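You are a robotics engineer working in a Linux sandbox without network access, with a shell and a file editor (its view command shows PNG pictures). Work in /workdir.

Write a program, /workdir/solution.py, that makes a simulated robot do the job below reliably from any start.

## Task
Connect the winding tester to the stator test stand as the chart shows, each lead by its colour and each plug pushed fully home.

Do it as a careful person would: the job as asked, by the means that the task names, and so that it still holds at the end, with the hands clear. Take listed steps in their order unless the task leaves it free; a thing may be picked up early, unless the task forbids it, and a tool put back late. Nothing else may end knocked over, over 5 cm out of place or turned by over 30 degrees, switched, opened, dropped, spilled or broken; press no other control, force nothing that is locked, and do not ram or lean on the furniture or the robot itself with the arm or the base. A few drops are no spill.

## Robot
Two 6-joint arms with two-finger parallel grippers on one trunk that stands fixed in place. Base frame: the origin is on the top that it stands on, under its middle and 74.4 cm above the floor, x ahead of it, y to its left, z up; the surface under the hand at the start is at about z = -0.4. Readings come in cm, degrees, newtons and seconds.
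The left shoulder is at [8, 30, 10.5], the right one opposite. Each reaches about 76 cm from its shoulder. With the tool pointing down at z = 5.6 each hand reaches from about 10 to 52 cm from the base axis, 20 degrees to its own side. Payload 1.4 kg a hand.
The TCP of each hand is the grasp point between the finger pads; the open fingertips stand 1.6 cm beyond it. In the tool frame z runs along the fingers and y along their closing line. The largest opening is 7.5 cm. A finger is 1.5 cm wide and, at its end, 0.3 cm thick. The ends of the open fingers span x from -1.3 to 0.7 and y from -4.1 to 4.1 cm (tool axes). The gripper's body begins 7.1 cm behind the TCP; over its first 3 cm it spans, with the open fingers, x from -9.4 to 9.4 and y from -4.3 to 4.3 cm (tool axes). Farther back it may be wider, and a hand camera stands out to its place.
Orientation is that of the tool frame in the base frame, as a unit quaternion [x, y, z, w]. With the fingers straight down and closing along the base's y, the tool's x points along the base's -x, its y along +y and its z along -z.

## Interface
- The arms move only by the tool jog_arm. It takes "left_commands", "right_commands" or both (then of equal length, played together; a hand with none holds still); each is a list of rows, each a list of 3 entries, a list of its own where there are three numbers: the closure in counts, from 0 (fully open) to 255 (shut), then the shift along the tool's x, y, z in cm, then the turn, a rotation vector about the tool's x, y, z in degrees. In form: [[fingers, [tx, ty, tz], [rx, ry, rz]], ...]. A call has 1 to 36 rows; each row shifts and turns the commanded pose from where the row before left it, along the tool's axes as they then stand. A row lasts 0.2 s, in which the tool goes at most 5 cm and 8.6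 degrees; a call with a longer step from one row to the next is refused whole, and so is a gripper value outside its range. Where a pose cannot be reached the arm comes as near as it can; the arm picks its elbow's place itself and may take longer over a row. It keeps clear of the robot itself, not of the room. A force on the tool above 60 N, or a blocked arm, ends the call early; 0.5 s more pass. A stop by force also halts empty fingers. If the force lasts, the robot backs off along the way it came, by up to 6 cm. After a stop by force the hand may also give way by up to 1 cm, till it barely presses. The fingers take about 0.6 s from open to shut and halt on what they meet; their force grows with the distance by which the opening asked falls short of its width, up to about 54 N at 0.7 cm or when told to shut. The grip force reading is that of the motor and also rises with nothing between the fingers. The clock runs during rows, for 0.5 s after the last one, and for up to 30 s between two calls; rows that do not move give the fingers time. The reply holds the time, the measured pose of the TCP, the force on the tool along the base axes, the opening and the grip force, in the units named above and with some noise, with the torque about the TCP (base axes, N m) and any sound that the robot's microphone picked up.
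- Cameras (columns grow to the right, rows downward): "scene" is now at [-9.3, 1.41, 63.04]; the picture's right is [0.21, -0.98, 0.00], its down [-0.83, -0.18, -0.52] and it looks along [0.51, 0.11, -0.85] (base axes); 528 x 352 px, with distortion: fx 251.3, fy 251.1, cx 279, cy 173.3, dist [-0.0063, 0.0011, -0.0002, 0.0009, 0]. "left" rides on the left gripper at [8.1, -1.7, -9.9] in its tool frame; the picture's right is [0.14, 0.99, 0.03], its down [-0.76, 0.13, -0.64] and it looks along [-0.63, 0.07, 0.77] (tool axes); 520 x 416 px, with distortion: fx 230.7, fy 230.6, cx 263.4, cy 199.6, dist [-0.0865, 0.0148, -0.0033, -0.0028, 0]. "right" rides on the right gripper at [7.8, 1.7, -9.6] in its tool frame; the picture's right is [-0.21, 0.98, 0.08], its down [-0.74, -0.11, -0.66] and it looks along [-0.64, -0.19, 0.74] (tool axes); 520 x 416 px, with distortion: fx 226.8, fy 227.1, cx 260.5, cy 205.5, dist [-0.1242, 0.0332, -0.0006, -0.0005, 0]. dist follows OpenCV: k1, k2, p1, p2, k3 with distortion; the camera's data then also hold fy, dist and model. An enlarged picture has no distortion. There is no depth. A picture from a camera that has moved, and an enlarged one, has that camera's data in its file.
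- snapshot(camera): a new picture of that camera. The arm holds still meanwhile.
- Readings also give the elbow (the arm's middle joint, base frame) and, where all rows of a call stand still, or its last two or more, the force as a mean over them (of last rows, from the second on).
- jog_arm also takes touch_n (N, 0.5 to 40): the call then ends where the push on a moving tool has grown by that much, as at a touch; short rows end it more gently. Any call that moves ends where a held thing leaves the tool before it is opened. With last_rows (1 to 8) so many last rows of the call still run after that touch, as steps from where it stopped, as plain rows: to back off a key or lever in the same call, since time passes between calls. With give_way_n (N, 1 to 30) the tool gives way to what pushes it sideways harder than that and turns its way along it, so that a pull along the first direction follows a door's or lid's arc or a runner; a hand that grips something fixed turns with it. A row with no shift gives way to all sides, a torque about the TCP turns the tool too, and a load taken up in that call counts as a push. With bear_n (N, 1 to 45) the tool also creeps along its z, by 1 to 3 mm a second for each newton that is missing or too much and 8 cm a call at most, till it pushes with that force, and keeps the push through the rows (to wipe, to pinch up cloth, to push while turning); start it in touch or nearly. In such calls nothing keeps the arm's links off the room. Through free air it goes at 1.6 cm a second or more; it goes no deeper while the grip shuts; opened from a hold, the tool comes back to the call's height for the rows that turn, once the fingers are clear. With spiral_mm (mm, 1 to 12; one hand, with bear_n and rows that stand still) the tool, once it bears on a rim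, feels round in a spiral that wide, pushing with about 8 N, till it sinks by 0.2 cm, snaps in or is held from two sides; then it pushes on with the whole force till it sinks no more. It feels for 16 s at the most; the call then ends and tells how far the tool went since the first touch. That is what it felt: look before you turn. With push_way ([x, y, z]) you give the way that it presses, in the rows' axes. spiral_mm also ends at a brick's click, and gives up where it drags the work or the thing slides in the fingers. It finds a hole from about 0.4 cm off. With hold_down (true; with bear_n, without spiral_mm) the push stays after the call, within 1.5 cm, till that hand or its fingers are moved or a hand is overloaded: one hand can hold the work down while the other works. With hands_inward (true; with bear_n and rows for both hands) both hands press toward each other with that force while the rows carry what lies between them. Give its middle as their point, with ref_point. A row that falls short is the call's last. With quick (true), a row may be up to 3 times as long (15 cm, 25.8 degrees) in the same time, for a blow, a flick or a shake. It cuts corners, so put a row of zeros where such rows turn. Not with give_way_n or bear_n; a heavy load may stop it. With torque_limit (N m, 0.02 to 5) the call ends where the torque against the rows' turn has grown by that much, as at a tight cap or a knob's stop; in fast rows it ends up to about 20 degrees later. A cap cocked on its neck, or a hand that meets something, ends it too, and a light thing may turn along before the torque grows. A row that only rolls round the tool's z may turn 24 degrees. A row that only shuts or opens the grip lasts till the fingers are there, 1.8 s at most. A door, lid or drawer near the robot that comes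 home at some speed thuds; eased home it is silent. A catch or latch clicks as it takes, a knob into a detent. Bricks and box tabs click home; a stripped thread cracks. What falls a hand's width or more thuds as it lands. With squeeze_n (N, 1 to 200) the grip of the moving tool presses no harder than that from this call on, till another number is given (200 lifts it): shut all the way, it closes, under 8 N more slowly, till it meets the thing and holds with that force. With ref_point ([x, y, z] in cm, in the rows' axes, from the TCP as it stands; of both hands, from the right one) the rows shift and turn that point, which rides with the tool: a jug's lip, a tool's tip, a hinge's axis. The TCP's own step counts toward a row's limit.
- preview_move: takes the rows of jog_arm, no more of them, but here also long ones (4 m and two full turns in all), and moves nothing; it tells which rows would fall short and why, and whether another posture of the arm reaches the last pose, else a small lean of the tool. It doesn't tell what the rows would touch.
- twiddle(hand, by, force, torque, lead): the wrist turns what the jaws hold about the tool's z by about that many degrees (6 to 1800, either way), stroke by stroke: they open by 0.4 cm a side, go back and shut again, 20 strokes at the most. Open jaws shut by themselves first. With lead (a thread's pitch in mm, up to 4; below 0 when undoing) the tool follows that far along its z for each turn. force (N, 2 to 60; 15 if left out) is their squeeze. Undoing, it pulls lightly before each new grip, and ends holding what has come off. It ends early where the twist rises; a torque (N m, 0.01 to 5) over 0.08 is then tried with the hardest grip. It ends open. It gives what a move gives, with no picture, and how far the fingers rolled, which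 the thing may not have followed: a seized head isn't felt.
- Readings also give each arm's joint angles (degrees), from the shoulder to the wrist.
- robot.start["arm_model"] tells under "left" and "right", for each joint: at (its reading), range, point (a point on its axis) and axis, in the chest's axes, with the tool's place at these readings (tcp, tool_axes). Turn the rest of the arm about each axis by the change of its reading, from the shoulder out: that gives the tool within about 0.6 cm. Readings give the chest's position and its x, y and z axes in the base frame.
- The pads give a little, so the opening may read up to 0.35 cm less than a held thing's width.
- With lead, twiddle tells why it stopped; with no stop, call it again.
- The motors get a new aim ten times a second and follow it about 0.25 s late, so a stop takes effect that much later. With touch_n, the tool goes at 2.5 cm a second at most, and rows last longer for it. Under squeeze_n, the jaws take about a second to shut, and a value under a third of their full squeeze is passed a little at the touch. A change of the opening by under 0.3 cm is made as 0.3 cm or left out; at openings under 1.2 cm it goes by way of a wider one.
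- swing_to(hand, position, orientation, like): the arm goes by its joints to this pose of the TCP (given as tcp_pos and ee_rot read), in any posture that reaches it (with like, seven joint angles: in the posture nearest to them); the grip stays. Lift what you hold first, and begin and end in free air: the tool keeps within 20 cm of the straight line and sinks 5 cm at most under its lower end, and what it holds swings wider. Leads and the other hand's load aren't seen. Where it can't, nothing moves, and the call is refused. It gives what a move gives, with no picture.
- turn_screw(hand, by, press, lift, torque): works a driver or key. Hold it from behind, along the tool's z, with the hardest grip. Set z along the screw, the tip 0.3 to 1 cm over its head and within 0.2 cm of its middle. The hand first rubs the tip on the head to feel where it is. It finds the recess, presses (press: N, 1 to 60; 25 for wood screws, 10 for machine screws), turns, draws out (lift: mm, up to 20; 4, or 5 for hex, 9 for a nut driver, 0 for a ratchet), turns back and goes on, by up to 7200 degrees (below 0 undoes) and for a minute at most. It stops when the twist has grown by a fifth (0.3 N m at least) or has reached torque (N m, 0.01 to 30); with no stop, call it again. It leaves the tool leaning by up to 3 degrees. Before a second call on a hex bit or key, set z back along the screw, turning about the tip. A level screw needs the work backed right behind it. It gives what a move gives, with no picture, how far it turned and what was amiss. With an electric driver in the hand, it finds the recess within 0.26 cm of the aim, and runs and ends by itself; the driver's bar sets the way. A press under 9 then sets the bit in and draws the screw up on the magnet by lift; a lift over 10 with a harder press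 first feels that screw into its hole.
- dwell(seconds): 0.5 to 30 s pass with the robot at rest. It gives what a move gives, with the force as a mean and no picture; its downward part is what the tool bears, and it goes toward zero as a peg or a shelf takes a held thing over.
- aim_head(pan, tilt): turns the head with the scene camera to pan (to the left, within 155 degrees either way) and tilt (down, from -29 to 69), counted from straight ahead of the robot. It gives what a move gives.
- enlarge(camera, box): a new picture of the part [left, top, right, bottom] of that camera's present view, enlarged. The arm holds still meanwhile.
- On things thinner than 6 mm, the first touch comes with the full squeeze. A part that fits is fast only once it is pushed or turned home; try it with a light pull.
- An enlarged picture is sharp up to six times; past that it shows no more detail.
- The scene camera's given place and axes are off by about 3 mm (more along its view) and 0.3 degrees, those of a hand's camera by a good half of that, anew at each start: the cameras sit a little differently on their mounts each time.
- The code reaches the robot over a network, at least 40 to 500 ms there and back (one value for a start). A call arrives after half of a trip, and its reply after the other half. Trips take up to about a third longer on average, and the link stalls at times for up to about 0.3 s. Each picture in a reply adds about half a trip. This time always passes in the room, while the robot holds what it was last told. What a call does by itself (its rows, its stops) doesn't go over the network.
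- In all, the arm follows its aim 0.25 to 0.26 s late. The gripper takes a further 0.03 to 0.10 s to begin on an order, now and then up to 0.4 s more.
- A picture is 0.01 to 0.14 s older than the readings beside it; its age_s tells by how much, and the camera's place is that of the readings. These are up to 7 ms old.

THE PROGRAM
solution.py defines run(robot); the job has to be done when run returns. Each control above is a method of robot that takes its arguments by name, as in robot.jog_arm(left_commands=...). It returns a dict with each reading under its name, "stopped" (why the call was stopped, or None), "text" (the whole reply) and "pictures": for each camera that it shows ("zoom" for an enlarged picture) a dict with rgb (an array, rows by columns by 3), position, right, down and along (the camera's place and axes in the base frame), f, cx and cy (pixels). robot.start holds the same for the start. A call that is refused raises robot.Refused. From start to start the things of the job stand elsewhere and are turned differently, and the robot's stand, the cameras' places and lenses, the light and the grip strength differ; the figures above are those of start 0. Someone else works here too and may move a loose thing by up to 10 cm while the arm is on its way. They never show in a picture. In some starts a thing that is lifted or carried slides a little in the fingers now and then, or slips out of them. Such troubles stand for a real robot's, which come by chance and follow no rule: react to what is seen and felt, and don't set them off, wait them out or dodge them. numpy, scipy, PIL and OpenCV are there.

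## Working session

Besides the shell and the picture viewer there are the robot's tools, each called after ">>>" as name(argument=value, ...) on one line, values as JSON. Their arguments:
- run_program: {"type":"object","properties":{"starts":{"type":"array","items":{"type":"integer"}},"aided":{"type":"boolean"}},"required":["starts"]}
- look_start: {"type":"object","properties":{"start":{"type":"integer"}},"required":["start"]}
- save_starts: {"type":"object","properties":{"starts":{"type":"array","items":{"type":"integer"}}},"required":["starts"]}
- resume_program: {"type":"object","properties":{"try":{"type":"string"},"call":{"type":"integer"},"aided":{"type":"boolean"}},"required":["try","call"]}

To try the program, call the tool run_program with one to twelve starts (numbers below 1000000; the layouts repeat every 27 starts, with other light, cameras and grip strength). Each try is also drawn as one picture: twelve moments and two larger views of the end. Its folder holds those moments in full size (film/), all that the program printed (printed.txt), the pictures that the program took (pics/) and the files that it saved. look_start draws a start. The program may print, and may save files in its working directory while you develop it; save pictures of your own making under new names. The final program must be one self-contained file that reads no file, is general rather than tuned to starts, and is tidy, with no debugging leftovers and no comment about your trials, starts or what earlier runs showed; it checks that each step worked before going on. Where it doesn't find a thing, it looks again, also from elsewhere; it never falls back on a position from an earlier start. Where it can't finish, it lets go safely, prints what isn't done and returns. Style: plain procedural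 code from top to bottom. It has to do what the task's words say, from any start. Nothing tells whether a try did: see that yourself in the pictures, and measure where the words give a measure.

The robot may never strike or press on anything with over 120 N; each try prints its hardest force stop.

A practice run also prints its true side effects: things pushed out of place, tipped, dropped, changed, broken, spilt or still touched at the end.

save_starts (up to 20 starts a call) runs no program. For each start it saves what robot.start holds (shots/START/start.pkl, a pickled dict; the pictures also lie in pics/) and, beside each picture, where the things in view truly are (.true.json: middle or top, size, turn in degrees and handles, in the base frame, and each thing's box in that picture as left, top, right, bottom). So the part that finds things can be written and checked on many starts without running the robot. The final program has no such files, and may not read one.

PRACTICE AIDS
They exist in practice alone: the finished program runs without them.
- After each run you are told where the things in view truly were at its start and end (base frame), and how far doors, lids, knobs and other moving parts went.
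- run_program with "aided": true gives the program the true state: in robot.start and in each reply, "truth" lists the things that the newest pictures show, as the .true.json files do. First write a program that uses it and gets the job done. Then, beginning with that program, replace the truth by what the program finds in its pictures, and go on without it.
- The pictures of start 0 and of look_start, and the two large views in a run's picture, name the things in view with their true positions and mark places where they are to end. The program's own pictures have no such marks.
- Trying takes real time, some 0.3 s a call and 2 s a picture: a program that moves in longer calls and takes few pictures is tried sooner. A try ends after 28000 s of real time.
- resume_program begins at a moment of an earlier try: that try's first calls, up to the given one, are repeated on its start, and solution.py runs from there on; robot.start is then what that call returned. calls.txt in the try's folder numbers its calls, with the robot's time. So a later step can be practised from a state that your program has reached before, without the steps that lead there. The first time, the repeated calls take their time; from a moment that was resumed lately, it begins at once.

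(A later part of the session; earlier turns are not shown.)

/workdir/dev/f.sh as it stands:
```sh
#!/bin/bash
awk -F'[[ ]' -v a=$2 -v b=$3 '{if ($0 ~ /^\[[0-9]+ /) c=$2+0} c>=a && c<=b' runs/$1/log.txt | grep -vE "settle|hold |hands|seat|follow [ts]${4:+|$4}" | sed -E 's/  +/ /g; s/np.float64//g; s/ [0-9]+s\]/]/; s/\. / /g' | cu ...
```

>>> run_program(starts=[45,57,27,47,49,50,51,52,53,35])

```text
start 45: the program ran to its end; ended at 1949 s after 1212 calls; force stops 0; side effects: none; picture: runs/041_start45/film.png
truly, at the start (base frame, cm): red test lead middle [36.4, 0.8, -0.1]; red plug middle [40.8, 23.6, 0.2], turned 45.0 degrees; red plug middle [26.2, -22.3, 0.2], turned 163.0 degrees; yellow test lead middle [18.5, 3.1, -0.2]; yellow plug middle [19.3, 27.4, 0.2], turned -38.0 degrees; yellow plug middle [14.1, -20.5, 0.2], turned -51.0 degrees; blue test lead middle [45.1, -0.8, -0.1]; blue plug middle [52.5, 21.3, 0.6], turned -67.0 degrees; blue plug middle [40.5, -26.4, 0.2], turned 175.0 degrees; black test lead middle [23.5, 1.5, -0.2]; black plug middle [28.0, 23.6, 0.2], turned -80.0 degrees; black plug middle [19.2, -22.6, 0.2], turned -9.0 degrees; green test lead middle [37.7, -10.2, -0.1]; green plug middle [40.3, 13.3, 0.2], turned -6.0 degrees; green plug middle [31.5, -33.4, 0.2], turned -138.0 degrees; stator test stand middle [50.5, -23.9, 6.6], turned -92.0 degrees
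truly, at the end (base frame, cm): red test lead middle [34.0, -1.0, 1.4]; red plug middle [45.1, 14.5, 3.4], turned -89.0 degrees; red plug middle [43.1, -19.3, 3.4], turned 103.0 degrees; yellow test lead middle [33.4, -7.4, 1.2]; yellow plug middle [44.7, 10.2, 3.4], turned -77.0 degrees; yellow plug middle [42.9, -23.6, 3.4], turned 97.0 degrees; blue test lead middle [34.1, -9.0, 1.1]; blue plug middle [44.3, 6.0, 3.4], turned -86.0 degrees; blue plug middle [42.8, -27.8, 3.4], turned 94.0 degrees; black test lead middle [32.7, -14.7, 1.2]; black plug middle [43.9, 1.8, 3.4], turned -85.0 degrees; black plug middle [42.6, -32.0, 3.4], turned 104.0 degrees; green test lead middle [35.2, -5.3, 1.1]; green plug middle [43.5, -2.4, 3.4], turned -95.0 degrees; green plug middle [43.3, -15.1, 3.4], turned 102.0 degrees; phase separator middle [24.8, 50.1, 4.1], turned -98.0 degrees

start 57: the program ran to its end; ended at 3335 s after 1774 calls; force stops 0; side effects: none; picture: runs/041_start57/film.png
truly, at the start (base frame, cm): red test lead middle [22.0, -11.6, 0.2]; red plug middle [30.0, 12.3, 0.6], turned 172.0 degrees; red plug middle [27.6, -33.5, 0.6], turned -170.0 degrees; yellow test lead middle [16.5, -14.6, 0.4]; yellow plug middle [11.5, 10.0, 0.6], turned -13.0 degrees; blue test lead middle [43.9, -17.8, 0.2]; blue plug middle [40.7, 8.2, 0.6], turned 136.0 degrees; blue plug middle [47.2, -43.8, 0.6], turned 90.0 degrees; black test lead middle [19.0, -3.1, 0.2]; black plug middle [20.1, 22.7, 0.6], turned 163.0 degrees; black plug middle [18.3, -28.3, 0.6], turned -142.0 degrees; green test lead middle [35.4, -5.0, 0.2]; green plug middle [39.3, 19.4, 0.6], turned 68.0 degrees; green plug middle [32.6, -30.0, 0.6], turned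 -43.0 degrees; stator test stand middle [47.9, -24.3, 7.3], turned -89.0 degrees; phase separator middle [27.6, 44.3, 4.5], turned -91.0 degrees
truly, at the end (base frame, cm): red test lead middle [35.3, -8.4, 2.3]; red plug middle [40.9, 9.4, 3.8], turned 97.0 degrees; red plug middle [39.8, -17.5, 3.8], turned 95.0 degrees; yellow test lead middle [29.0, -10.2, 2.4]; yellow plug middle [41.7, 5.2, 3.8], turned -78.0 degrees; yellow plug middle [39.4, -21.8, 3.8], turned -124.0 degrees; blue test lead middle [28.9, -13.2, 2.3]; blue plug middle [42.3, 0.9, 3.8], turned 99.0 degrees; blue plug middle [39.2, -26.1, 3.8], turned 85.0 degrees; black test lead middle [29.2, -16.9, 3.9]; black plug middle [43.0, -3.4, 3.8], turned -66.0 degrees; black plug middle [38.7, -30.4, 3.8], turned -106.0 degrees; green test lead middle [30.4, -8.4, 1.9]; green plug middle [43.7, -7.6, 3.8], turned -74.0 degrees; green plug middle [39.2, -13.0, 3.5], turned -49.0 degrees; phase separator middle [27.6, 44.3, 4.5], turned -91.0 degrees
Not done: the green lead is not home in the stand.

start 27: the program ran to its end; ended at 1405 s after 991 calls; force stops 0; side effects: none; picture: runs/041_start27/film.png
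truly, at the start (base frame, cm): red test lead middle [29.7, -1.4, -0.1]; red plug middle [34.5, 23.6, 0.3], turned -147.0 degrees; red plug middle [26.2, -25.5, 0.3], turned -160.0 degrees; yellow test lead middle [20.8, 9.6, -0.1]; yellow plug middle [22.6, 35.0, 0.3], turned -153.0 degrees; yellow plug middle [21.7, -16.2, 0.3], turned -83.0 degrees; blue test lead middle [39.3, 8.9, -0.1]; blue plug middle [42.8, 34.1, 0.3], turned -36.0 degrees; blue plug middle [37.0, -16.8, 0.3], turned -58.0 degrees; black test lead middle [24.6, 2.0, -0.1]; black plug middle [28.8, 26.3, 0.3], turned -88.0 degrees; black plug middle [14.0, -19.6, 0.3], turned -178.0 degrees; green test lead middle [33.9, -6.0, 0.0]; green plug middle [43.9, 18.0, 0.3], turned -142.0 degrees; green plug middle [28.9, -30.7, 0.3], turned -26.0 degrees; stator test stand middle [46.5, -19.6, 6.7], turned -96.0 degrees
truly, at the end (base frame, cm): red test lead middle [34.5, 5.2, 1.0]; red plug middle [47.5, 21.8, 3.5], turned -100.0 degrees; red plug middle [39.3, -14.5, 3.5], turned 152.0 degrees; yellow test lead middle [33.7, 1.7, 2.2]; yellow plug middle [46.2, 17.7, 3.5], turned -98.0 degrees; yellow plug middle [38.9, -18.8, 3.6], turned 48.0 degrees; blue test lead middle [33.4, -3.1, 1.0]; blue plug middle [45.0, 13.6, 3.5], turned -101.0 degrees; blue plug middle [38.5, -23.0, 3.5], turned -108.0 degrees; black test lead middle [32.3, -7.6, 2.1]; black plug middle [43.6, 9.5, 3.5], turned -103.0 degrees; black plug middle [38.0, -27.3, 3.5], turned 104.0 degrees; green test lead middle [28.5, 0.8, 1.0]; green plug middle [42.5, 5.5, 3.5], turned -103.0 degrees; green plug middle [39.7, -10.3, 3.5], turned -96.0 degrees; phase separator middle [29.0, 53.9, 4.6], turned -98.0 degrees

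start 47: the program ran to its end; ended at 1237 s after 805 calls; force stops 0; side effects: none; picture: runs/041_start47/film.png
truly, at the start (base frame, cm): red test lead middle [27.3, -1.8, 0.0]; red plug middle [30.2, 23.9, 0.4], turned 125.0 degrees; red plug middle [19.3, -26.0, 0.4], turned 16.0 degrees; yellow test lead middle [21.3, 7.3, 0.3]; yellow plug middle [15.6, 31.4, 0.4], turned -178.0 degrees; yellow plug middle [22.8, -16.1, 0.4], turned -49.0 degrees; blue test lead middle [35.3, -8.4, 0.1]; blue plug middle [33.5, 17.3, 0.4], turned 46.0 degrees; blue plug middle [33.7, -34.2, 0.4], turned 73.0 degrees; black test lead middle [20.1, 8.7, 0.2]; black plug middle [28.8, 27.9, 0.4], turned -112.0 degrees; black plug middle [16.8, -15.1, 0.4], turned 3.0 degrees; green test lead middle [35.0, -4.9, 0.0]; green plug middle [38.9, 20.6, 0.4], turned 152.0 degrees; green plug middle [29.1, -29.8, 0.4], turned -26.0 degrees; stator test stand middle [44.8, -24.4, 6.6], turned -87.0 degrees
truly, at the end (base frame, cm): red test lead middle [32.7, -1.4, 2.1]; red plug middle [43.2, 18.0, 3.5], turned -88.0 degrees; red plug middle [37.5, -20.6, 3.5], turned -122.0 degrees; yellow test lead middle [31.8, -5.4, 2.1]; yellow plug middle [42.9, 13.9, 3.5], turned -80.0 degrees; yellow plug middle [37.7, -24.7, 3.5], turned -10.0 degrees; blue test lead middle [32.3, -9.0, 1.3]; blue plug middle [42.6, 9.8, 3.5], turned -88.0 degrees; blue plug middle [37.9, -28.8, 3.5], turned -97.0 degrees; black test lead middle [31.9, -13.1, 2.5]; black plug middle [42.4, 5.8, 3.5], turned -89.0 degrees; black plug middle [38.1, -32.9, 3.5], turned 119.0 degrees; green test lead middle [28.2, -5.0, 1.0]; green plug middle [42.1, 1.7, 3.5], turned -91.0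 degrees; green plug middle [37.4, -16.6, 3.5], turned -163.0 degrees; phase separator middle [22.3, 53.9, 4.6], turned -99.0 degrees

start 49: the program ran to its end; ended at 2031 s after 1237 calls; force stops 0; side effects: none; picture: runs/041_start49/film.png
truly, at the start (base frame, cm): red test lead middle [39.5, 1.3, -0.3]; red plug middle [49.0, 25.6, -0.1], turned 155.0 degrees; red plug middle [32.9, -23.5, -0.1], turned -94.0 degrees; yellow test lead middle [21.3, 6.6, -0.5]; yellow plug middle [25.3, 29.8, -0.1], turned -52.0 degrees; yellow plug middle [14.9, -16.0, -0.1], turned -91.0 degrees; blue test lead middle [36.7, -14.8, -0.5]; blue plug middle [44.5, 9.6, -0.1], turned -120.0 degrees; blue plug middle [30.7, -40.2, -0.1], turned -16.0 degrees; black test lead middle [31.1, -5.0, -0.5]; black plug middle [31.0, 19.8, -0.1], turned -124.0 degrees; black plug middle [20.7, -27.0, -0.1], turned -114.0 degrees; green test lead middle [32.3, -10.4, -0.3]; green plug middle [36.3, 13.7, -0.1], turned -96.0 degrees; green plug middle [23.0, -31.8, -0.1], turned -147.0 degrees; stator test stand middle [45.6, -25.8, 6.1], turned -113.0 degrees
truly, at the end (base frame, cm): red test lead middle [35.6, -3.7, 0.6]; red plug middle [44.5, 10.8, 3.0], turned 92.0 degrees; red plug middle [46.0, -20.7, 2.9], turned 117.0 degrees; yellow test lead middle [33.4, -7.6, 1.2]; yellow plug middle [44.8, 6.7, 3.0], turned -70.0 degrees; yellow plug middle [45.2, -24.8, 3.0], turned 57.0 degrees; blue test lead middle [34.0, -13.3, 1.2]; blue plug middle [45.0, 2.6, 3.0], turned -38.0 degrees; blue plug middle [43.9, -28.9, 3.0], turned 84.0 degrees; black test lead middle [32.4, -9.6, 0.5]; black plug middle [45.3, -1.5, 3.0], turned -83.0 degrees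; black plug middle [38.5, -30.6, -0.1], turned -144.0 degrees; green test lead middle [35.3, -12.0, 1.3]; green plug middle [45.5, -5.6, 3.0], turned -81.0 degrees; green plug middle [47.4, -16.9, 3.0], turned 78.0 degrees; phase separator middle [29.7, 50.9, 3.9], turned -105.0 degrees
Not done: the red lead is not home in the stand.
Not done: the yellow lead is not home in the stand.
Not done: the blue lead is not home in the stand.
Not done: the black lead is not home in the stand.
Not done: the green lead is not home in the stand.

start 50: the program ran to its end; ended at 1286 s after 861 calls; force stops 0; side effects: none; picture: runs/041_start50/film.png
truly, at the start (base frame, cm): red test lead middle [30.5, 0.5, -0.6]; red plug middle [27.6, 26.3, -0.3], turned 175.0 degrees; red plug middle [33.5, -25.3, -0.3], turned 166.0 degrees; yellow test lead middle [27.6, -16.5, -0.6]; yellow plug middle [18.3, 7.7, -0.3], turned 168.0 degrees; yellow plug middle [36.9, -40.8, -0.3], turned -131.0 degrees; blue test lead middle [38.5, 3.0, -0.5]; blue plug middle [38.6, 28.9, -0.3], turned 156.0 degrees; blue plug middle [35.0, -22.7, -0.3], turned -41.0 degrees; black test lead middle [25.4, -2.9, -0.6]; black plug middle [23.4, 22.3, -0.3], turned -160.0 degrees; black plug middle [26.2, -27.4, -0.3], turned -157.0 degrees; green test lead middle [37.2, -11.3, -0.5]; green plug middle [31.8, 12.9, -0.3], turned 3.0 degrees; green plug middle [41.8, -35.1, -0.3], turned -128.0 degrees; stator test stand middle [53.2, -15.6, 5.9], turned -95.0 degrees
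truly, at the end (base frame, cm): red test lead middle [34.7, 4.2, 0.5]; red plug middle [44.1, 21.0, 2.8], turned -92.0 degrees; red plug middle [46.2, -10.9, 2.8], turned -137.0 degrees; yellow test lead middle [34.1, 0.9, 0.8]; yellow plug middle [43.5, 17.0, 2.8], turned -87.0 degrees; yellow plug middle [45.9, -15.0, 2.8], turned -111.0 degrees; blue test lead middle [34.1, -1.4, 0.6]; blue plug middle [42.8, 12.9, 2.8], turned -82.0 degrees; blue plug middle [45.6, -19.1, 2.8], turned -113.0 degrees; black test lead middle [34.2, -4.8, 1.3]; black plug middle [42.1, 8.9, 2.8], turned -84.0 degrees; black plug middle [45.2, -23.2, 2.8], turned -162.0 degrees; green test lead middle [31.7, 1.8, 0.5]; green plug middle [41.5, 4.8, 2.8], turned -80.0 degrees; green plug middle [46.7, -6.8, 2.8], turned 88.0 degrees; phase separator middle [22.6, 47.5, 3.6], turned -83.0 degrees

start 51: the program ran to its end; ended at 1308 s after 898 calls; force stops 0; side effects: none; picture: runs/041_start51/film.png
truly, at the start (base frame, cm): red test lead middle [23.4, 7.9, -0.3]; red plug middle [29.6, 31.3, 0.0], turned 38.0 degrees; red plug middle [13.5, -12.1, 0.0], turned -153.0 degrees; yellow test lead middle [20.1, -0.8, -0.3]; yellow plug middle [21.8, 24.6, 0.0], turned -84.0 degrees; yellow plug middle [18.9, -26.3, 0.0], turned -54.0 degrees; blue test lead middle [34.9, -4.6, -0.3]; blue plug middle [37.8, 19.4, 0.0], turned -147.0 degrees; blue plug middle [31.3, -28.5, 0.0], turned 164.0 degrees; black test lead middle [28.3, -6.2, -0.4]; black plug middle [31.6, 19.4, 0.0], turned -59.0 degrees; black plug middle [28.1, -31.8, 0.0], turned -31.0 degrees; green test lead middle [36.0, -14.8, -0.4]; green plug middle [35.4, 11.2, 0.0], turned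 141.0 degrees; green plug middle [36.9, -40.7, 0.0], turned -3.0 degrees; stator test stand middle [44.6, -24.0, 6.1], turned -88.0 degrees
truly, at the end (base frame, cm): red test lead middle [33.7, -0.2, 1.2]; red plug middle [44.7, 15.1, 3.0], turned -87.0 degrees; red plug middle [44.7, -18.0, 3.0], turned 89.0 degrees; yellow test lead middle [33.0, -4.4, 1.3]; yellow plug middle [44.3, 11.1, 3.0], turned -85.0 degrees; yellow plug middle [43.9, -22.0, 3.1], turned 69.0 degrees; blue test lead middle [32.9, -9.6, 0.7]; blue plug middle [43.8, 7.1, 3.0], turned -22.0 degrees; blue plug middle [43.0, -25.9, 3.0], turned 99.0 degrees; black test lead middle [31.8, -12.6, 1.0]; black plug middle [43.3, 3.0, 3.0], turned -93.0 degrees; black plug middle [42.2, -29.9, 3.0], turned -168.0 degrees; green test lead middle [31.6, -7.5, 0.8]; green plug middle [43.0, -1.0, 3.0], turned -85.0 degrees; green plug middle [45.5, -14.0, 3.0], turned -159.0 degrees; phase separator middle [26.2, 51.9, 4.0], turned -96.0 degrees

start 52: the program ran to its end; ended at 1369 s after 922 calls; force stops 0; side effects: none; picture: runs/041_start52/film.png
truly, at the start (base frame, cm): red test lead middle [26.4, -1.1, -0.5]; red plug middle [28.7, 24.8, -0.1], turned 172.0 degrees; red plug middle [25.7, -26.8, -0.1], turned 20.0 degrees; yellow test lead middle [18.9, -19.9, -0.5]; yellow plug middle [14.0, 5.7, -0.1], turned 138.0 degrees; blue test lead middle [35.8, -4.4, -0.4]; blue plug middle [39.7, 21.1, -0.1], turned 156.0 degrees; blue plug middle [30.3, -29.7, -0.1], turned 116.0 degrees; black test lead middle [18.1, -6.8, -0.4]; black plug middle [14.0, 18.2, -0.1], turned -162.0 degrees; black plug middle [17.4, -32.2, -0.1], turned -166.0 degrees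; green test lead middle [33.5, -18.1, -0.5]; green plug middle [33.5, 8.0, -0.1], turned 176.0 degrees; green plug middle [33.8, -44.2, -0.1], turned -19.0 degrees; stator test stand middle [45.5, -26.3, 6.3], turned -86.0 degrees; phase separator middle [29.0, 44.3, 3.7], turned -95.0 degrees
truly, at the end (base frame, cm): red test lead middle [31.8, -3.7, 0.6]; red plug middle [43.7, 13.4, 3.1], turned -95.0 degrees; red plug middle [37.6, -22.5, 3.1], turned -104.0 degrees; yellow test lead middle [31.0, -8.0, 1.0]; yellow plug middle [43.0, 9.2, 3.1], turned -97.0 degrees; yellow plug middle [37.9, -26.8, 3.1], turned -163.0 degrees; blue test lead middle [31.2, -12.2, 0.7]; blue plug middle [42.1, 5.0, 3.1], turned -94.0 degrees; blue plug middle [38.2, -31.0, 3.1], turned -101.0 degrees; black test lead middle [30.6, -16.4, 1.3]; black plug middle [41.2, 0.8, 3.1], turned -131.0 degrees; black plug middle [38.4, -35.3, 3.1], turned 106.0 degrees; green test lead middle [29.5, -5.9, 0.8]; green plug middle [40.3, -3.4, 3.1], turned -72.0 degrees; green plug middle [37.3, -18.2, 3.1], turned 105.0 degrees; phase separator middle [23.0, 44.7, 3.7], turned -95.0 degrees

start 53: the program ran to its end; ended at 2032 s after 1285 calls; force stops 0; side effects: none; picture: runs/041_start53/film.png
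truly, at the start (base frame, cm): red test lead middle [25.4, 9.8, 0.2]; red plug middle [27.5, 35.1, 0.6], turned -156.0 degrees; red plug middle [27.0, -14.8, 0.6], turned 60.0 degrees; yellow test lead middle [16.8, 4.1, 0.2]; yellow plug middle [19.3, 23.8, 0.6], turned 37.0 degrees; yellow plug middle [13.3, -17.9, 0.6], turned -155.0 degrees; blue test lead middle [36.9, -5.8, 0.3]; blue plug middle [40.2, 19.9, 0.6], turned 1.0 degrees; blue plug middle [34.3, -31.8, 0.6], turned -18.0 degrees; black test lead middle [20.9, -0.9, 0.3]; black plug middle [32.1, 19.0, 0.6], turned -161.0 degrees; black plug middle [22.2, -26.3, 0.6], turned 76.0 degrees; green test lead middle [38.0, 1.4, 0.2]; green plug middle [42.5, 26.9, 0.6], turned -145.0 degrees; green plug middle [32.6, -23.9, 0.6], turned -78.0 degrees; stator test stand middle [45.8, -16.7, 7.0], turned -105.0 degrees
truly, at the end (base frame, cm): red test lead middle [30.9, 7.2, 1.3]; red plug middle [44.1, 20.0, 3.8], turned -84.0 degrees; red plug middle [39.7, -10.6, 3.8], turned 154.0 degrees; yellow test lead middle [29.4, 2.3, 1.7]; yellow plug middle [44.0, 15.7, 3.8], turned -108.0 degrees; yellow plug middle [38.5, -14.7, 3.8], turned 127.0 degrees; blue test lead middle [29.5, -3.4, 1.8]; blue plug middle [43.8, 11.5, 3.8], turned -76.0 degrees; blue plug middle [37.4, -18.8, 3.8], turned 86.0 degrees; black test lead middle [28.4, -5.7, 1.5]; black plug middle [43.7, 7.2, 3.8], turned -56.0 degrees; black plug middle [36.3, -22.9, 3.8], turned -126.0 degrees; green test lead middle [36.4, -0.2, 1.9]; green plug middle [43.6, 3.0, 3.8], turned -93.0 degrees; green plug middle [40.6, -6.5, 3.8], turned 79.0 degrees; phase separator middle [26.2, 56.1, 4.6], turned -96.0 degrees

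start 35: the program ran to its end; ended at 2820 s after 1965 calls; force stops 0; side effects: none; picture: runs/041_start35/film.png
truly, at the start (base frame, cm): red test lead middle [30.9, 1.3, 0.0]; red plug middle [38.0, 26.5, 0.4], turned 109.0 degrees; red plug middle [23.0, -23.6, 0.4], turned -111.0 degrees; yellow test lead middle [19.9, 6.7, -0.1]; yellow plug middle [31.4, 25.5, 0.4], turned -66.0 degrees; yellow plug middle [13.2, -16.5, 0.4], turned -80.0 degrees; blue test lead middle [34.2, -7.4, -0.1]; blue plug middle [42.6, 16.2, 0.4], turned 166.0 degrees; blue plug middle [27.7, -32.3, 0.4], turned -62.0 degrees; black test lead middle [27.6, -4.3, -0.1]; black plug middle [31.9, 21.5, 0.4], turned 145.0 degrees; black plug middle [19.3, -28.9, 0.4], turned -61.0 degrees; green test lead middle [30.3, -6.9, 0.0]; green plug middle [36.8, 18.4, 0.4], turned 157.0 degrees; green plug middle [25.4, -32.0, 0.4], turned -83.0 degrees; stator test stand middle [45.1, -21.8, 6.9], turned -110.0 degrees
truly, at the end (base frame, cm): red test lead middle [35.5, -2.1, 2.9]; red plug middle [43.6, 16.6, 3.6], turned 75.0 degrees; red plug middle [44.2, -17.5, 3.6], turned 92.0 degrees; yellow test lead middle [33.7, -4.9, 1.4]; yellow plug middle [43.1, 12.3, 3.6], turned -14.0 degrees; yellow plug middle [44.2, -21.9, 3.6], turned -102.0 degrees; blue test lead middle [33.7, -8.4, 1.4]; blue plug middle [42.7, 7.9, 3.6], turned -61.0 degrees; blue plug middle [44.1, -26.2, 3.6], turned 93.0 degrees; black test lead middle [33.5, -14.1, 1.7]; black plug middle [42.2, 3.6, 3.6], turned -77.0 degrees; black plug middle [44.1, -30.6, 3.6], turned -94.0 degrees; green test lead middle [34.1, -8.3, 1.1]; green plug middle [41.7, -0.7, 3.6], turned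 83.0 degrees; green plug middle [44.1, -13.2, 3.6], turned 90.0 degrees; phase separator middle [26.0, 53.4, 4.4], turned -102.0 degrees
```

```bash
cd /workdir && cp -r parts /tmp/parts_041 && python3 dev/sum.py 041 | sed -E 's/<([0-9]+):laid>/L/g'
```

```text
## 27 [10/10 t:0.0,0.0,0 s:0.0,0.0,-0] | 64 gre>t llfw SETB | 109 blu>t lldi s5x3 | 163 blu>s rrfw s5x3 | 244 gre>t lldi s5x3 | 299 gre>s lldi TF0.00@310 SETB | 324 gre>s llfw s5x4 f3 | 420 red>s lldi s11x10 f5 | 542 red>t llfw s5x2 | 611 bla>t llfw s5x3 | 680 bla>s lrfw <694:NO SPOT> L SETB | 710 bla>s rrfl L | 748 bla>s rrdi s5x2 | 800 yel>t llfw s5x4 | 876 yel>s rrfl L | 916 yel>s rrfw s5x3 END 991 1399s
## 35 [11/10 t:-0.1,-0.3,1 s:6.6,-2.3,20] | 64 blu>s rrfw <112:slid 5 0.30> <113:stuck 4> hold@5 s5x4 | 158 blu>t llfw L SETB(l20f10) | 343 blu>t lldi s5x4 | 398 red>t lldi s5x4 | 457 red>s llfw <469:slip 4.40> <471:SNAG [-0 4 -5 4 -0 0.]> SETB | 487 red>s llfw <499:slip 2.40> SETB | 515 red>s llfw <565:stuck 4> hold@5 s5x3 | 610 gre>t rrfw TF0.00@622 SETB | 638 gre>t rrfw TF0.20@650 SETB | 666 gre>s rlfw L | 712 gre>s lldi L | 754 gre>t rrfw <766:slip 2.40> SETB | 782 TUG green left 35. 3. 1. <792:tugged 0.36> | 807 bla>t llfw SETB | 850 bla>t lldi s5x3 | 899 bla>s rrfw <952:slid 5 1.30> <957:NO PANEL {'cal> L SETB(l5f1) | 986 bla>s rrdi <1023:slid 5 0.70> <1025:slid 5 0.80> <1026:stuck 4> hold@5 s5x4 | 1073 yel>t lldi s5x4 | 1126 yel>s lrfw L | 1163 yel>s rrfw <1212:stuck 4> hold@5 s5x4 | 1260 gre>t rrfw <1271:wide 0.21> <1277:slip 4.20> <1306:SNAG [-0 -2 1 6 6 2.]> <1307:not held> L SETB | 1338 gre>t rrfw <1350:slip 2.40> s5x5 f6 <1488:seek green> <1502:seek green> <1516:seek green> <1530:seek green> <1544:no way green 0> | 1544 TUG green right 31. -17. 1. <1553:tugged 0.33> SETB | 1571 gre>s rrfw TFunseen@1573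 SETB | 1582 TUG green right 28. -14. 1. <1591:tugged 0.36> | 1609 gre>s rrfw <1621:slip -3.30> <1666:stuck 4> hold@5 <1688:slipped 5>  FALSE last@5(0.86) SETB(l3f1) | 1703 AGAIN green stand short  FALSE last@None(None) SETB(l4f0) | 1736 gre>s rrfl L | 1778 gre>s rrfl L | 1816 gre>s rrfw <1867:slid 5 0.50> <1868:stuck 4> <1869:no hold None> <1875:slid 4 0.70> <1877:slid 3 0.40> s2x8 <1908:DOUBT black tester 0.42> | 1908 AGAIN black tester doubted <1945:stuck 17> END 1965 2816s
## 45 [10/10 t:-0.2,-0.8,3 s:0.0,0.0,-0] | 59 FREE blue left <75:braced True> | 110 FREE blue right <126:braced True> | 204 blu>s rrfw s5x2 | 272 blu>t llfw SETB | 314 blu>t lldi L | 349 blu>t llfw SETB | 389 blu>t llfw L | 427 blu>t llfw L SETB | 458 TUG blue left 24. 1. 1. <468:tugged 0.34> | 483 gre>s rrfw s5x2 | 552 gre>t rrdi s5x2 | 609 red>s rrfw s5x2 | 677 red>t llfw SETB | 719 red>t lldi s5x3 | 770 bla>t lldi s5x2 | 822 bla>s lrfw <836:NO SPOT> L SETB | 852 bla>s rrfw s5x2 | 923 yel>t llfw s5x3 | 990 yel>s rrfl L | 1029 yel>s rrfw s5x2 | 1100 blu>t llfw <1110:wide 0.18> <1116:slip 4.40> SETB | 1152 blu>t lldi s5x3 END 1212 1938s
## 47 [10/10 t:0.0,0.0,0 s:0.2,0.1,-0] | 64 gre>s rrfw s5x2 | 134 gre>t llfw s5x2 | 204 blu>t llfw s5x2 | 270 blu>s rrfw s5x2 | 338 red>t llfw s5x3 | 407 red>s rrfw s5x2 | 476 bla>t lldi s5x2 | 527 bla>s rrfw s5x2 | 594 yel>t llfw <597:meet the robot's body; short by 1.0 > TFunseen@597 SETB | 613 yel>t llfw <622:slip -4.30> <651:not held> L SETB | 678 yel>t lldi s5x2 | 726 yel>s rrfw <738:slip 3.60> s5x2 END 805 1228s
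## 49 [5/10 t:-0.6,-1.4,12 s:6.8,-1.9,8] | 64 red>t llfw s5x2 | 129 red>s rrfw <184:slid 5 1.20> <185:stuck 4> <186:no hold None> <192:slid 4 0.60> <194:slid 3 0.30> <201:stuck 2>  FALSE last@2(1.16) SETB(l4f1) | 213 AGAIN red stand short <231:stuck 2> <232:no hold None> <241:stuck 2>  FALSE last@2(1.18) SETB(l4f0) | 253 AGAIN red stand short <279:stuck 2> <280:no hold None> <289:stuck 2>  FALSE last@2(1.19) SETB(l8f0) | 305 blu>t lldi s5x2 | 356 blu>s rrfw <406:stuck 2> <407:no hold None> <416:stuck 2>  FALSE last@2(1.43) SETB(l3f1) | 428 AGAIN blue stand short <444:stuck 2> <445:no hold None> <453:slid 2 0.30> <454:stuck 2>  FALSE last@2(1.19) SETB(l3f0) | 466 AGAIN blue stand short <484:stuck 2> <485:no hold None> <491:slid 2 0.50> <493:slid 2 0.40> <494:stuck 2>  FALSE last@2(1.2) SETB(l4f0) | 514 gre>t rrfw <526:slip -5.10> <534:SNAG [ 3 -3 0 5 -6 0.]> SETB | 558 gre>t rrfw <570:slip -4.30> SETB | 605 bla>t rrdi <645:slid 5 0.80> <646:stuck 4> hold@5 s5x1 | 683 bla>s rrfw SETB | 725 bla>s rrdi L | 760 bla>s rrdi <788:slid 5 0.90> <790:slid 5 1.10> <804:stuck 4> <805:no hold None> <809:slid 4 1.40> <811:slid 3 0.60> <820:stuck 2> f2 FALSE last@2(1.85) SETB(l5f2) | 832 AGAIN black stand short  FALSE last@None(None) SETB(l3f0) | 857 TUG black right 32. -16. 1. <865:tugged 0.36> | 880 gre>t rrdi <915:slid 5 0.30> <916:stuck 4> hold@5 s5x2 | 955 gre>s rrfw <1010:slid 5 0.50> <1022:stuck 4> <1023:no hold None> <1027:slid 4 1.50> <1031:slid 3 0.40> <1032:stuck 2> f2 FALSE last@3(1.47) SETB(l8f2) | 1048 yel>t lldi <1085:stuck 4> hold@5 s5x6 | 1131 yel>s lrfw <1145:NO SPOT> L SETB | 1161 yel>s rrfw <1215:stuck 2> <1216:no hold None> <1225:stuck 2>  FALSE last@2(1.35) SETB(l3f1) END 1237 2027s
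## 50 [10/10 s:0.0,-0.0,0 t:0.5,-0.2,1] | 64 gre>t llfl L | 105 gre>t llfw s5x3 | 173 gre>s lldi s5x2 | 222 yel>s rrdi s5x5 | 279 yel>t llfl L | 314 yel>t lldi s5x2 | 366 blu>t llfw SETB | 408 blu>t lldi s7x6 | 468 blu>s rrfw <480:slip -3.10> s5x2 | 538 red>s lldi s5x5 | 600 red>t llfw s5x4 | 675 bla>s rrfw s5x5 f4 | 776 bla>t llfw s11x7 <840:slid 11 0.30> END 861 1280s
## 51 [10/10 t:0.0,0.0,0 s:6.5,2.0,-14] | 64 blu>s rrdi <101:slid 5 0.30> <102:stuck 4> hold@5 s5x1 | 141 blu>t llfw s5x2 | 222 gre>t rrdi s5x2 | 270 gre>s rrfw <322:slid 5 0.50> <323:stuck 4> <324:no hold None> <328:slid 4 0.60> <330:slid 3 0.80> <332:slid 2 0.80> <334:slid 2 0.60> <336:NO PANEL {'cal> <337:stuck 2>  FALSE last@2(1.38) SETB(l3f1) | 349 AGAIN green stand short <366:stuck 2> hold s7x5 | 414 bla>s rrdi <449:slid 5 0.40> <450:stuck 4> hold@5 <461:slid 5 0.40> s4x2 <464:slid 4 0.30> | 492 bla>t llfw s5x2 | 560 red>t lldi s5x2 | 608 red>s rrfl L | 649 red>s rrdi <686:stuck 4> <687:no hold None> <691:slid 4 0.50> <693:slid 3 0.50> <695:slid 2 0.30> <699:slid 2 0.60> s2x6 | 718 yel>t llfw s5x2 | 783 yel>s rrfw <798:joint 4 at its end (1 is at the shou> SETB | 817 yel>s rrfw <870:stuck 2> <871:no hold None> s2x2 END 898 1302s
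## 52 [10/10 t:0.0,0.0,0 s:0.0,0.0,-0] | 62 blu>t llfw s5x3 f2 | 147 blu>s rrfw <158:slip -2.50> s5x2 | 219 gre>t rrdi <230:slip 2.00> s5x2 | 274 gre>s rrfw s5x2 | 341 red>s rrfw s5x2 | 404 red>t llfw s5x1 | 465 yel>s rrdi s5x2 | 516 yel>t llfl L | 553 yel>t llfw s5x2 | 617 bla>s rrfw SETB | 659 bla>s rrfw s7x4 | 728 bla>t llfl L | 766 bla>t llfw <778:NO SPOT> <778:NO SPOT> L SETB | 794 bla>t llfl <806:NO SPOT> L SETB | 820 TUG black left 17. -1. 1. <828:tugged 0.34> | 841 bla>t llfw s5x3 END 922 1361s
## 53 [10/10 t:-0.1,0.1,-1 s:0.0,-0.0,0] | 64 gre>s llfw s5x5 | 140 gre>t lrfw L | 178 gre>t rrfw <189:slip -3.10> L | 216 gre>t rrfw s7x8 | 302 blu>s rrfw s9x7 | 382 blu>t llfw SETB | 424 blu>t lldi s9x6 f4 | 533 bla>t lldi s5x4 f2 | 608 bla>s rrfw s7x6 | 684 red>t llfw SETB | 730 red>t lldi s5x4 <791:seek red> <805:seek red> <819:seek red> <833:seek red> <847:no way red 0> | 847 TUG red left 24. 3. 1. <852:tugged 0.90> SETB <869:seek red> <883:seek red> <897:seek red> | 914 red>s llfw <926:slip -3.70> s11x7 | 997 yel>s rrfw s7x6 | 1078 yel>t llfw <1117:not held> L SETB | 1141 yel>t lldi s9x8 f9 END 1285 2025s
## 57 [9/10 t:-0.1,-2.2,9 s:-1.0,2.8,-6] | 55 FREE blue right | 116 FREE blue left | 223 gre>t rrdi s5x7 | 287 gre>s llfw <326:not held> L SETB | 352 gre>s lldi TFunseen@354 SETB | 365 gre>s llfw TFunseen@367 SETB | 376 TUG green left 28. -1. 1. <381:tugged 2.85> | 396 red>t llfw SETB | 438 red>t lldi s5x5 f2 | 514 red>s rrfw <525:wide 0.62> <531:slip -5.70> <612:slid 5 0.40> <614:slid 5 0.40> <615:stuck 4> <616:no hold None> <622:slid 4 0.50> <624:slid 3 0.40> <629:stuck 2> f4 FALSE last@2(0.98) SETB(l9f4) | 641 AGAIN red stand short <659:stuck 2> <660:no hold None> <668:slid 2 0.30> <670:slid 2 0.30> <674:slid 2 0.30> <675:stuck 2>  FALSE last@2(1.27) SETB(l4f0) |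 694 blu>t llfw SETB | 743 blu>t lldi s5x5 | 801 blu>s rrfw <813:slip -2.70> <887:NO PANEL {'cal> L SETB(l13f3) | 914 blu>s rrfw <926:slip -2.50> <966:stuck 2> hold@5 s5x4 | 1011 bla>t rrdi s5x5 | 1068 bla>s rrfw <1116:slid 5 0.90> <1118:slid 5 1.20> <1119:stuck 4> hold@5 <1130:slid 5 0.30> <1135:slid 4 0.40> s3x4 <1138:slid 3 0.30> | 1168 yel>s rrfw <1223:stuck 4> <1224:no hold None> <1228:slid 4 0.70> <1232:slid 3 0.90> s2x5 | 1251 yel>t llfl L | 1291 yel>t lldi s5x5 | 1345 AGAIN red stand short <1365:stuck 2> <1366:no hold None> s2x11 | 1410 gre>s rrfw <1422:slip 3.60> <1450:not held> L SETB | 1474 gre>s llfw <1490:SNAG [-0 3 -7 5 -0 -0.]> SETB | 1507 gre>s rlfw L | 1544 gre>s lldi L | 1580 gre>s lldi L SETB | 1613 TUG green right 16. -18. 1. <1618:tugged 2.29> | 1631 gre>s lldi L SETB | 1664 gre>s lldi <1703:slid 5 0.40> <1705:NO PANEL {'cal> <1714:NO PANEL {'cal> L <1720:SNAG [-0 -1 -6 6 0 -0.]> SETB(l6f1) <1737:no way green 1> | 1737 TUG green right 27. -20. 1. <1742:tugged 1.52> SETB | 1753 TUG green right 27. -19. 1. <1763:tugged 0.33> END 1774 3329s
```

```bash
cd /workdir && dev/f.sh 041_start49 170 202 "sight|pitch" | head -50; grep -E "follow s" runs/041_start49/log.txt | cut -c1-70 | awk 'NR%2==1' | head -20
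```

```text
[170] drive r 4 q [ 32 3 124 32 121 49.] lead [-0.23 0.5 1.37 -1.79 -0.66 -0.7 ] tcp [35.9, -17.76, 3.94] F [-1.6, 1.0, 2.8] w 1.21
[171] drive r 7 q [ 32 3 124 31 121 48.] lead [-0.67 0.54 -0.62 -1.09 -1.05 -0.55] tcp [36.26, -17.8, 3.84] F [-4.5, -2.1, -0.3] w 1.21
[172] line [-0.23 -0.24 -0.15]
[173] drive r 7 q [ 32 4 123 31 120 48.] lead [-0.59 0.65 -0.67 -0.97 -0.92 -0.56] tcp [36.85, -17.41, 4.14] F [-4.3, -2.3, 0.0] w 1.21
[174] line [0.14 0.39 0.16]
[175] drive r 7 q [ 31 3 124 31 120 47.] lead [-0.3 0.08 -0.39 -1.08 -0.45 -0.31] tcp [36.64, -17.72, 3.78] F [-1.8, 0.9, -0.7] w 1.21
[176] line [ 0.07 0.01 -0.25]
[177] drive r 7 q [ 31 3 124 31 120 47.] lead [-0.41 0.5 -0.67 -0.9 -0.48 -0.31] tcp [36.57, -17.67, 4.05] F [-3.1, -0.6, -1.0] w 1.21
[178] line [-0.02 0.02 0.02]
[179] drive r 7 q [ 29 4 123 30 119 45.] lead [-0.36 0.54 -0.7 -1.23 -0.34 -0.4 ] tcp [37.64, -18.22, 3.97] F [-5.1, -1.9, -1.7] w 1.21
[179] FED red stand right [-0.85 -0 0.1 ]
[181] drive r 33 q [ 29 6 122 28 121 46.] lead [-0.72 -1.7 0.34 -2.92 1.49 -0.32] tcp [38.8, -18.4, 3.81] F [2.5, 6.2, -1.4] w 1.21
[182] PUSH red stand 5 [ 1.14 -0.04 0.07] [ 0.41 -0.01 -1.14] [-0.6 -1.8 -0.1] first [ 0.34 -0.05 0.06]
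[183] drive r 26 q [ 28 8 120 28 121 46.] lead [-0.94 -0.36 1.17 0.36 -0.29 -0.62] tcp [39.88, -18.39, 3.7] F [2.9, 5.4, 2.3] w 1.21
[184] PUSH red stand 5 [ 1.13 -0.03 0.03] [ 1.08 -0.04 -2.83] [ 0.4 -1.7 1.7] first [ 0.34 -0.05 0.06]
[184] !! slid 5 1.20
[185] drive r 2 q [ 28 8 120 28 121 46.] lead [-0.2 0.22 0.01 -0.04 0.1 0 ] tcp [39.84, -18.24, 3.71] F [0.3, 0.3, -0.4] w 1.21
[185] !! stuck 4
[189] drive r 27 q [ 28 11 116 31 122 48.] lead [-1.16 1.25 2.1 1.83 -2.88 -0.54] tcp [40.34, -18.14, 3.63] F [0.3, 4.7, 6.9] w 1.21
[190] PUSH red stand 4 [ 1.18 -0.04 -0.06] [ 0.37 -0.04 -1.02] [-0.6 -1 0.5] first [ 1.13 -0.03 0.03]
[191] drive r 26 q [ 28 12 115 32 122 49.] lead [-1.28 1.41 2.23 1.68 -2.92 -0.72] tcp [40.8, -18.06, 3.59] F [1.4, 5.6, 8.6] w 1.21
[192] PUSH red stand 4 [ 1.2 -0.04 -0.08] [ 0.41 0.03 -1.15] [-0.6 -1 0.6] first [ 1.13 -0.03 0.03]
[192] !! slid 4 0.60
[193] drive r 26 q [ 28 13 113 34 121 50.] lead [-0.83 1.41 2.49 0.97 -2.32 -0.12] tcp [41.1, -18.02, 3.68] F [0.2, 4.8, 8.1] w 1.21
[194] PUSH red stand 3 [ 1.21 -0.04 -0.11] [ 0.26 0.01 -0.67] [-0.8 -0.1 0.6] first [ 1.13 -0.03 0.03]
[194] !! slid 3 0.30
[195] drive r 26 q [ 28 14 113 34 122 51.] lead [-1.08 1.59 1.8 1.22 -2.89 -0.3 ] tcp [41.12, -17.95, 3.62] F [-1.2, 4.5, 8.5] w 1.21
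[196] PUSH red stand 2 [ 1.19 -0.05 -0.11] [ 0.02 0.03 -0.08] [-1 -0.4 0.1] first [ 1.13 -0.03 0.03]
[197] drive r 26 q [ 28 14 112 35 122 51.] lead [-0.97 1.61 1.97 0.95 -2.69 -0.37] tcp [41.12, -17.93, 3.64] F [1.5, 4.3, 7.6] w 1.21
[198] PUSH red stand 2 [ 1.18 -0.05 -0.13] [0 0.01 0.03] [-0.8 -0.2 -0.1] first [ 1.13 -0.03 0.03]
[199] drive r 26 q [ 28 14 112 35 122 51.] lead [-0.92 1.47 2.21 0.67 -2.64 -0.58] tcp [41.13, -17.92, 3.65] F [1.0, 4.2, 8.2] w 1.21
[200] PUSH red stand 2 [ 1.16 -0.05 -0.14] [ 0.02 -0.01 -0.04] [-1 -0.1 -0.2] first [ 1.13 -0.03 0.03]
[201] drive r 3 q [ 28 14 112 35 122 51.] lead [-0.12 0.29 -0 0.06 -0.29 -0 ] tcp [41.18, -17.9, 3.74] F [0.4, 1.7, 1.1] w 1.21
[201] !! stuck 2
[201] PLUGGED red stand False
[202] drive r 2 q [ 28 14 112 35 122 51.] lead [-0.13 0.25 -0.01 -0.08 0 0.01] tcp [41.14, -17.83, 3.76] F [-0.7, -1.4, -0.6] w 1.21
[46 69s] follow stand (0, 0) [ 40.67 -23.82 -23.53] {'calls': 46, 'pic
[121 178s] follow stand (0, 0) [ 40.67 -23.82 -23.53] {'calls': 121, '
[247 396s] follow stand (0, 0) [ 42.93 -23.46 -30.65] {'calls': 247, '
[348 558s] follow stand (0, 0) [ 42.96 -23.46 -30.75] {'calls': 348, '
[460 737s] follow stand (0, 0) [ 43.52 -23.64 -29.03] {'calls': 460, '
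[544 872s] follow stand (0, 0) [ 44.36 -23.92 -26.25] {'calls': 544, '
[675 1089s] follow stand (0, 0) [ 44.36 -23.92 -26.25] {'calls': 675, 
[752 1196s] follow stand (0, 0) [ 44.36 -23.92 -26.25] {'calls': 752, 
[851 1372s] follow stand (0, 0) [ 46.68 -26.14 -11.3 ] {'calls': 851, 
[947 1538s] follow stand (0, 0) [ 46.68 -26.14 -11.3 ] {'calls': 947, 
[1123 1851s] follow stand (0, 0) [ 47.5  -25.71 -15.09] {'calls': 1123
[1231 2027s] follow stand (0, 0) [ 47.5  -25.71 -15.1 ] {'calls': 1231
```

```bash
cd /workdir && for r in 039_start{31,33,37,39,41,44,46,69} 041_start{27,35,45,47,49,50,51,52,53,57}; do echo -n "$r: "; grep -m1 "follow stand" runs/$r/log.txt | sed -E 's/.*\) (\[[^]]*\]).*/\1/' | tr '\n' ' '; grep -c "slid" runs/$r/log.txt | tr '\n' ' '; grep -E "SNAP" runs/$r/log.txt | awk '{printf "%s:%s ", substr($5,1,1), $6}'; echo; done; cat /tmp/t8.py
```

```text
039_start31: [ 47.17 -21.14   4.26] 0 t:5x2 s:5x2 s:5x2 t:5x2 s:5x3 t:5x3 s:5x2 t:5x2 s:5x2 t:5x2 
039_start33: [ 40.8  -25.63   2.94] 0 t:7x7 s:5x4 s:5x5 t:5x3 t:5x3 s:7x6 t:5x4 s:5x4 t:5x4 s:5x4 
039_start37: [ 41.28 -14.76 -10.69] 0 t:5x5 s:5x4 t:7x5 s:11x11 t:5x4 s:5x4 t:5x4 s:11x9 t:5x4 s:7x6 
039_start39: [ 42.84 -26.33  -8.02] 0 t:5x5 s:5x5 s:7x5 t:9x9 t:5x4 s:7x6 s:5x7 t:7x5 t:7x8 s:7x5 
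039_start41: [ 38.69 -26.54  -2.01] 13 s:6x7 t:5x9 t:5x2 s:6x7 s:6x7 t:5x4 t:5x4 s:5x4 s:5x4 t:5x5 
039_start44: [ 42.21 -25.79 -10.99] 0 s:5x2 t:5x1 t:5x1 s:5x1 s:5x1 t:5x1 t:5x2 s:5x1 s:5x1 t:5x1 
039_start46: [ 38.98 -26.76 -11.17] 14 t:7x4 s:6x5 t:11x8 s:6x6 t:5x4 s:5x3 t:7x5 s:6x5 s:6x6 t:5x4 
039_start69: [ 43.99 -25.89  14.13] 0 s:5x4 t:5x4 t:5x4 s:5x3 t:5x4 s:5x4 s:5x2 t:9x10 t:5x4 s:5x4 
041_start27: [ 40.93 -20.11  -6.29] 0 t:5x3 s:5x3 t:5x3 s:5x4 s:11x10 t:5x2 t:5x3 s:5x2 t:5x4 s:5x3 
041_start35: [ 39.36 -19.97 -19.69] 7 s:5x4 t:5x4 t:5x4 s:5x3 t:5x3 s:5x4 t:5x4 s:5x4 t:5x5 s:2x8 
041_start45: [ 45.11 -23.96  -2.37] 0 s:5x2 s:5x2 t:5x2 s:5x2 t:5x3 t:5x2 s:5x2 t:5x3 s:5x2 t:5x3 
041_start47: [ 40.  -24.8   3.1] 0 s:5x2 t:5x2 t:5x2 s:5x2 t:5x3 s:5x2 t:5x2 s:5x2 t:5x2 s:5x2 
041_start49: [ 40.67 -23.82 -23.53] 15 t:5x2 t:5x2 t:5x1 t:5x2 t:5x6 
041_start50: [ 47.47 -15.28  -4.42] 1 t:5x3 s:5x2 s:5x5 t:5x2 t:7x6 s:5x2 s:5x5 t:5x4 s:5x5 t:11x7 
041_start51: [ 38.84 -23.89   2.29] 13 s:5x1 t:5x2 t:5x2 s:7x5 s:4x2 t:5x2 t:5x2 s:2x6 t:5x2 s:2x2 
041_start52: [ 39.1  -27.17   3.57] 0 t:5x3 s:5x2 t:5x2 s:5x2 s:5x2 t:5x1 s:5x2 t:5x2 s:7x4 t:5x3 
041_start53: [ 40.7  -15.11 -14.73] 0 s:5x5 t:7x8 s:9x7 t:9x6 t:5x4 s:7x6 t:5x4 s:11x7 s:7x6 t:9x8 
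041_start57: [ 43.08 -25.06   1.43] 15 t:5x7 t:5x5 t:5x5 s:5x4 t:5x5 s:3x4 s:2x5 t:5x5 s:2x11 
exec(open('/workdir/dev/pre.py').read())
for r in ['025_start1','025_start2','025_start3','025_start4','025_start5','025_start7','023_start0','023_start6','023_start11']:
    C=sorted(glob.glob(f'runs/{r}/cell_*.pkl'),key=lambda f:int(f.split('_')[-1][:-4])); cell=pickle.load(open(C[0],'rb')); o=[]; VERB[0]=False
    for dev in (cell['devices']['stand'],cell['devices']['tester']):
        for colour in sorted(COLOURS,key=dev['sockets'].get)[::1 if dev['kind']=='stand' else 2]:
            t=time.time(); hand=plugging_hand(cell,dev,colour); t=time.time()-t
            mouth = socket_pose(dev, colour, dev["pose"]); j=chain(chain(mouth, ([-2.0, 0, 0], np.eye(3))), plugging_grip(cell))
            e,h=choose_hold(cell,OTHER[hand],dev,colour,j)
            o.append(f"{dev['kind'][0]}{dev['sockets'][colour]}{hand[0]} "+(f"{'P' if h['opening'] else round(np.degrees(np.arcsin(-h['way'][0])))} {h['dbg'][0]}" if h else '-'))
    print(r[9:],'|'.join(o),f'{t:.1f}s',flush=True)
```

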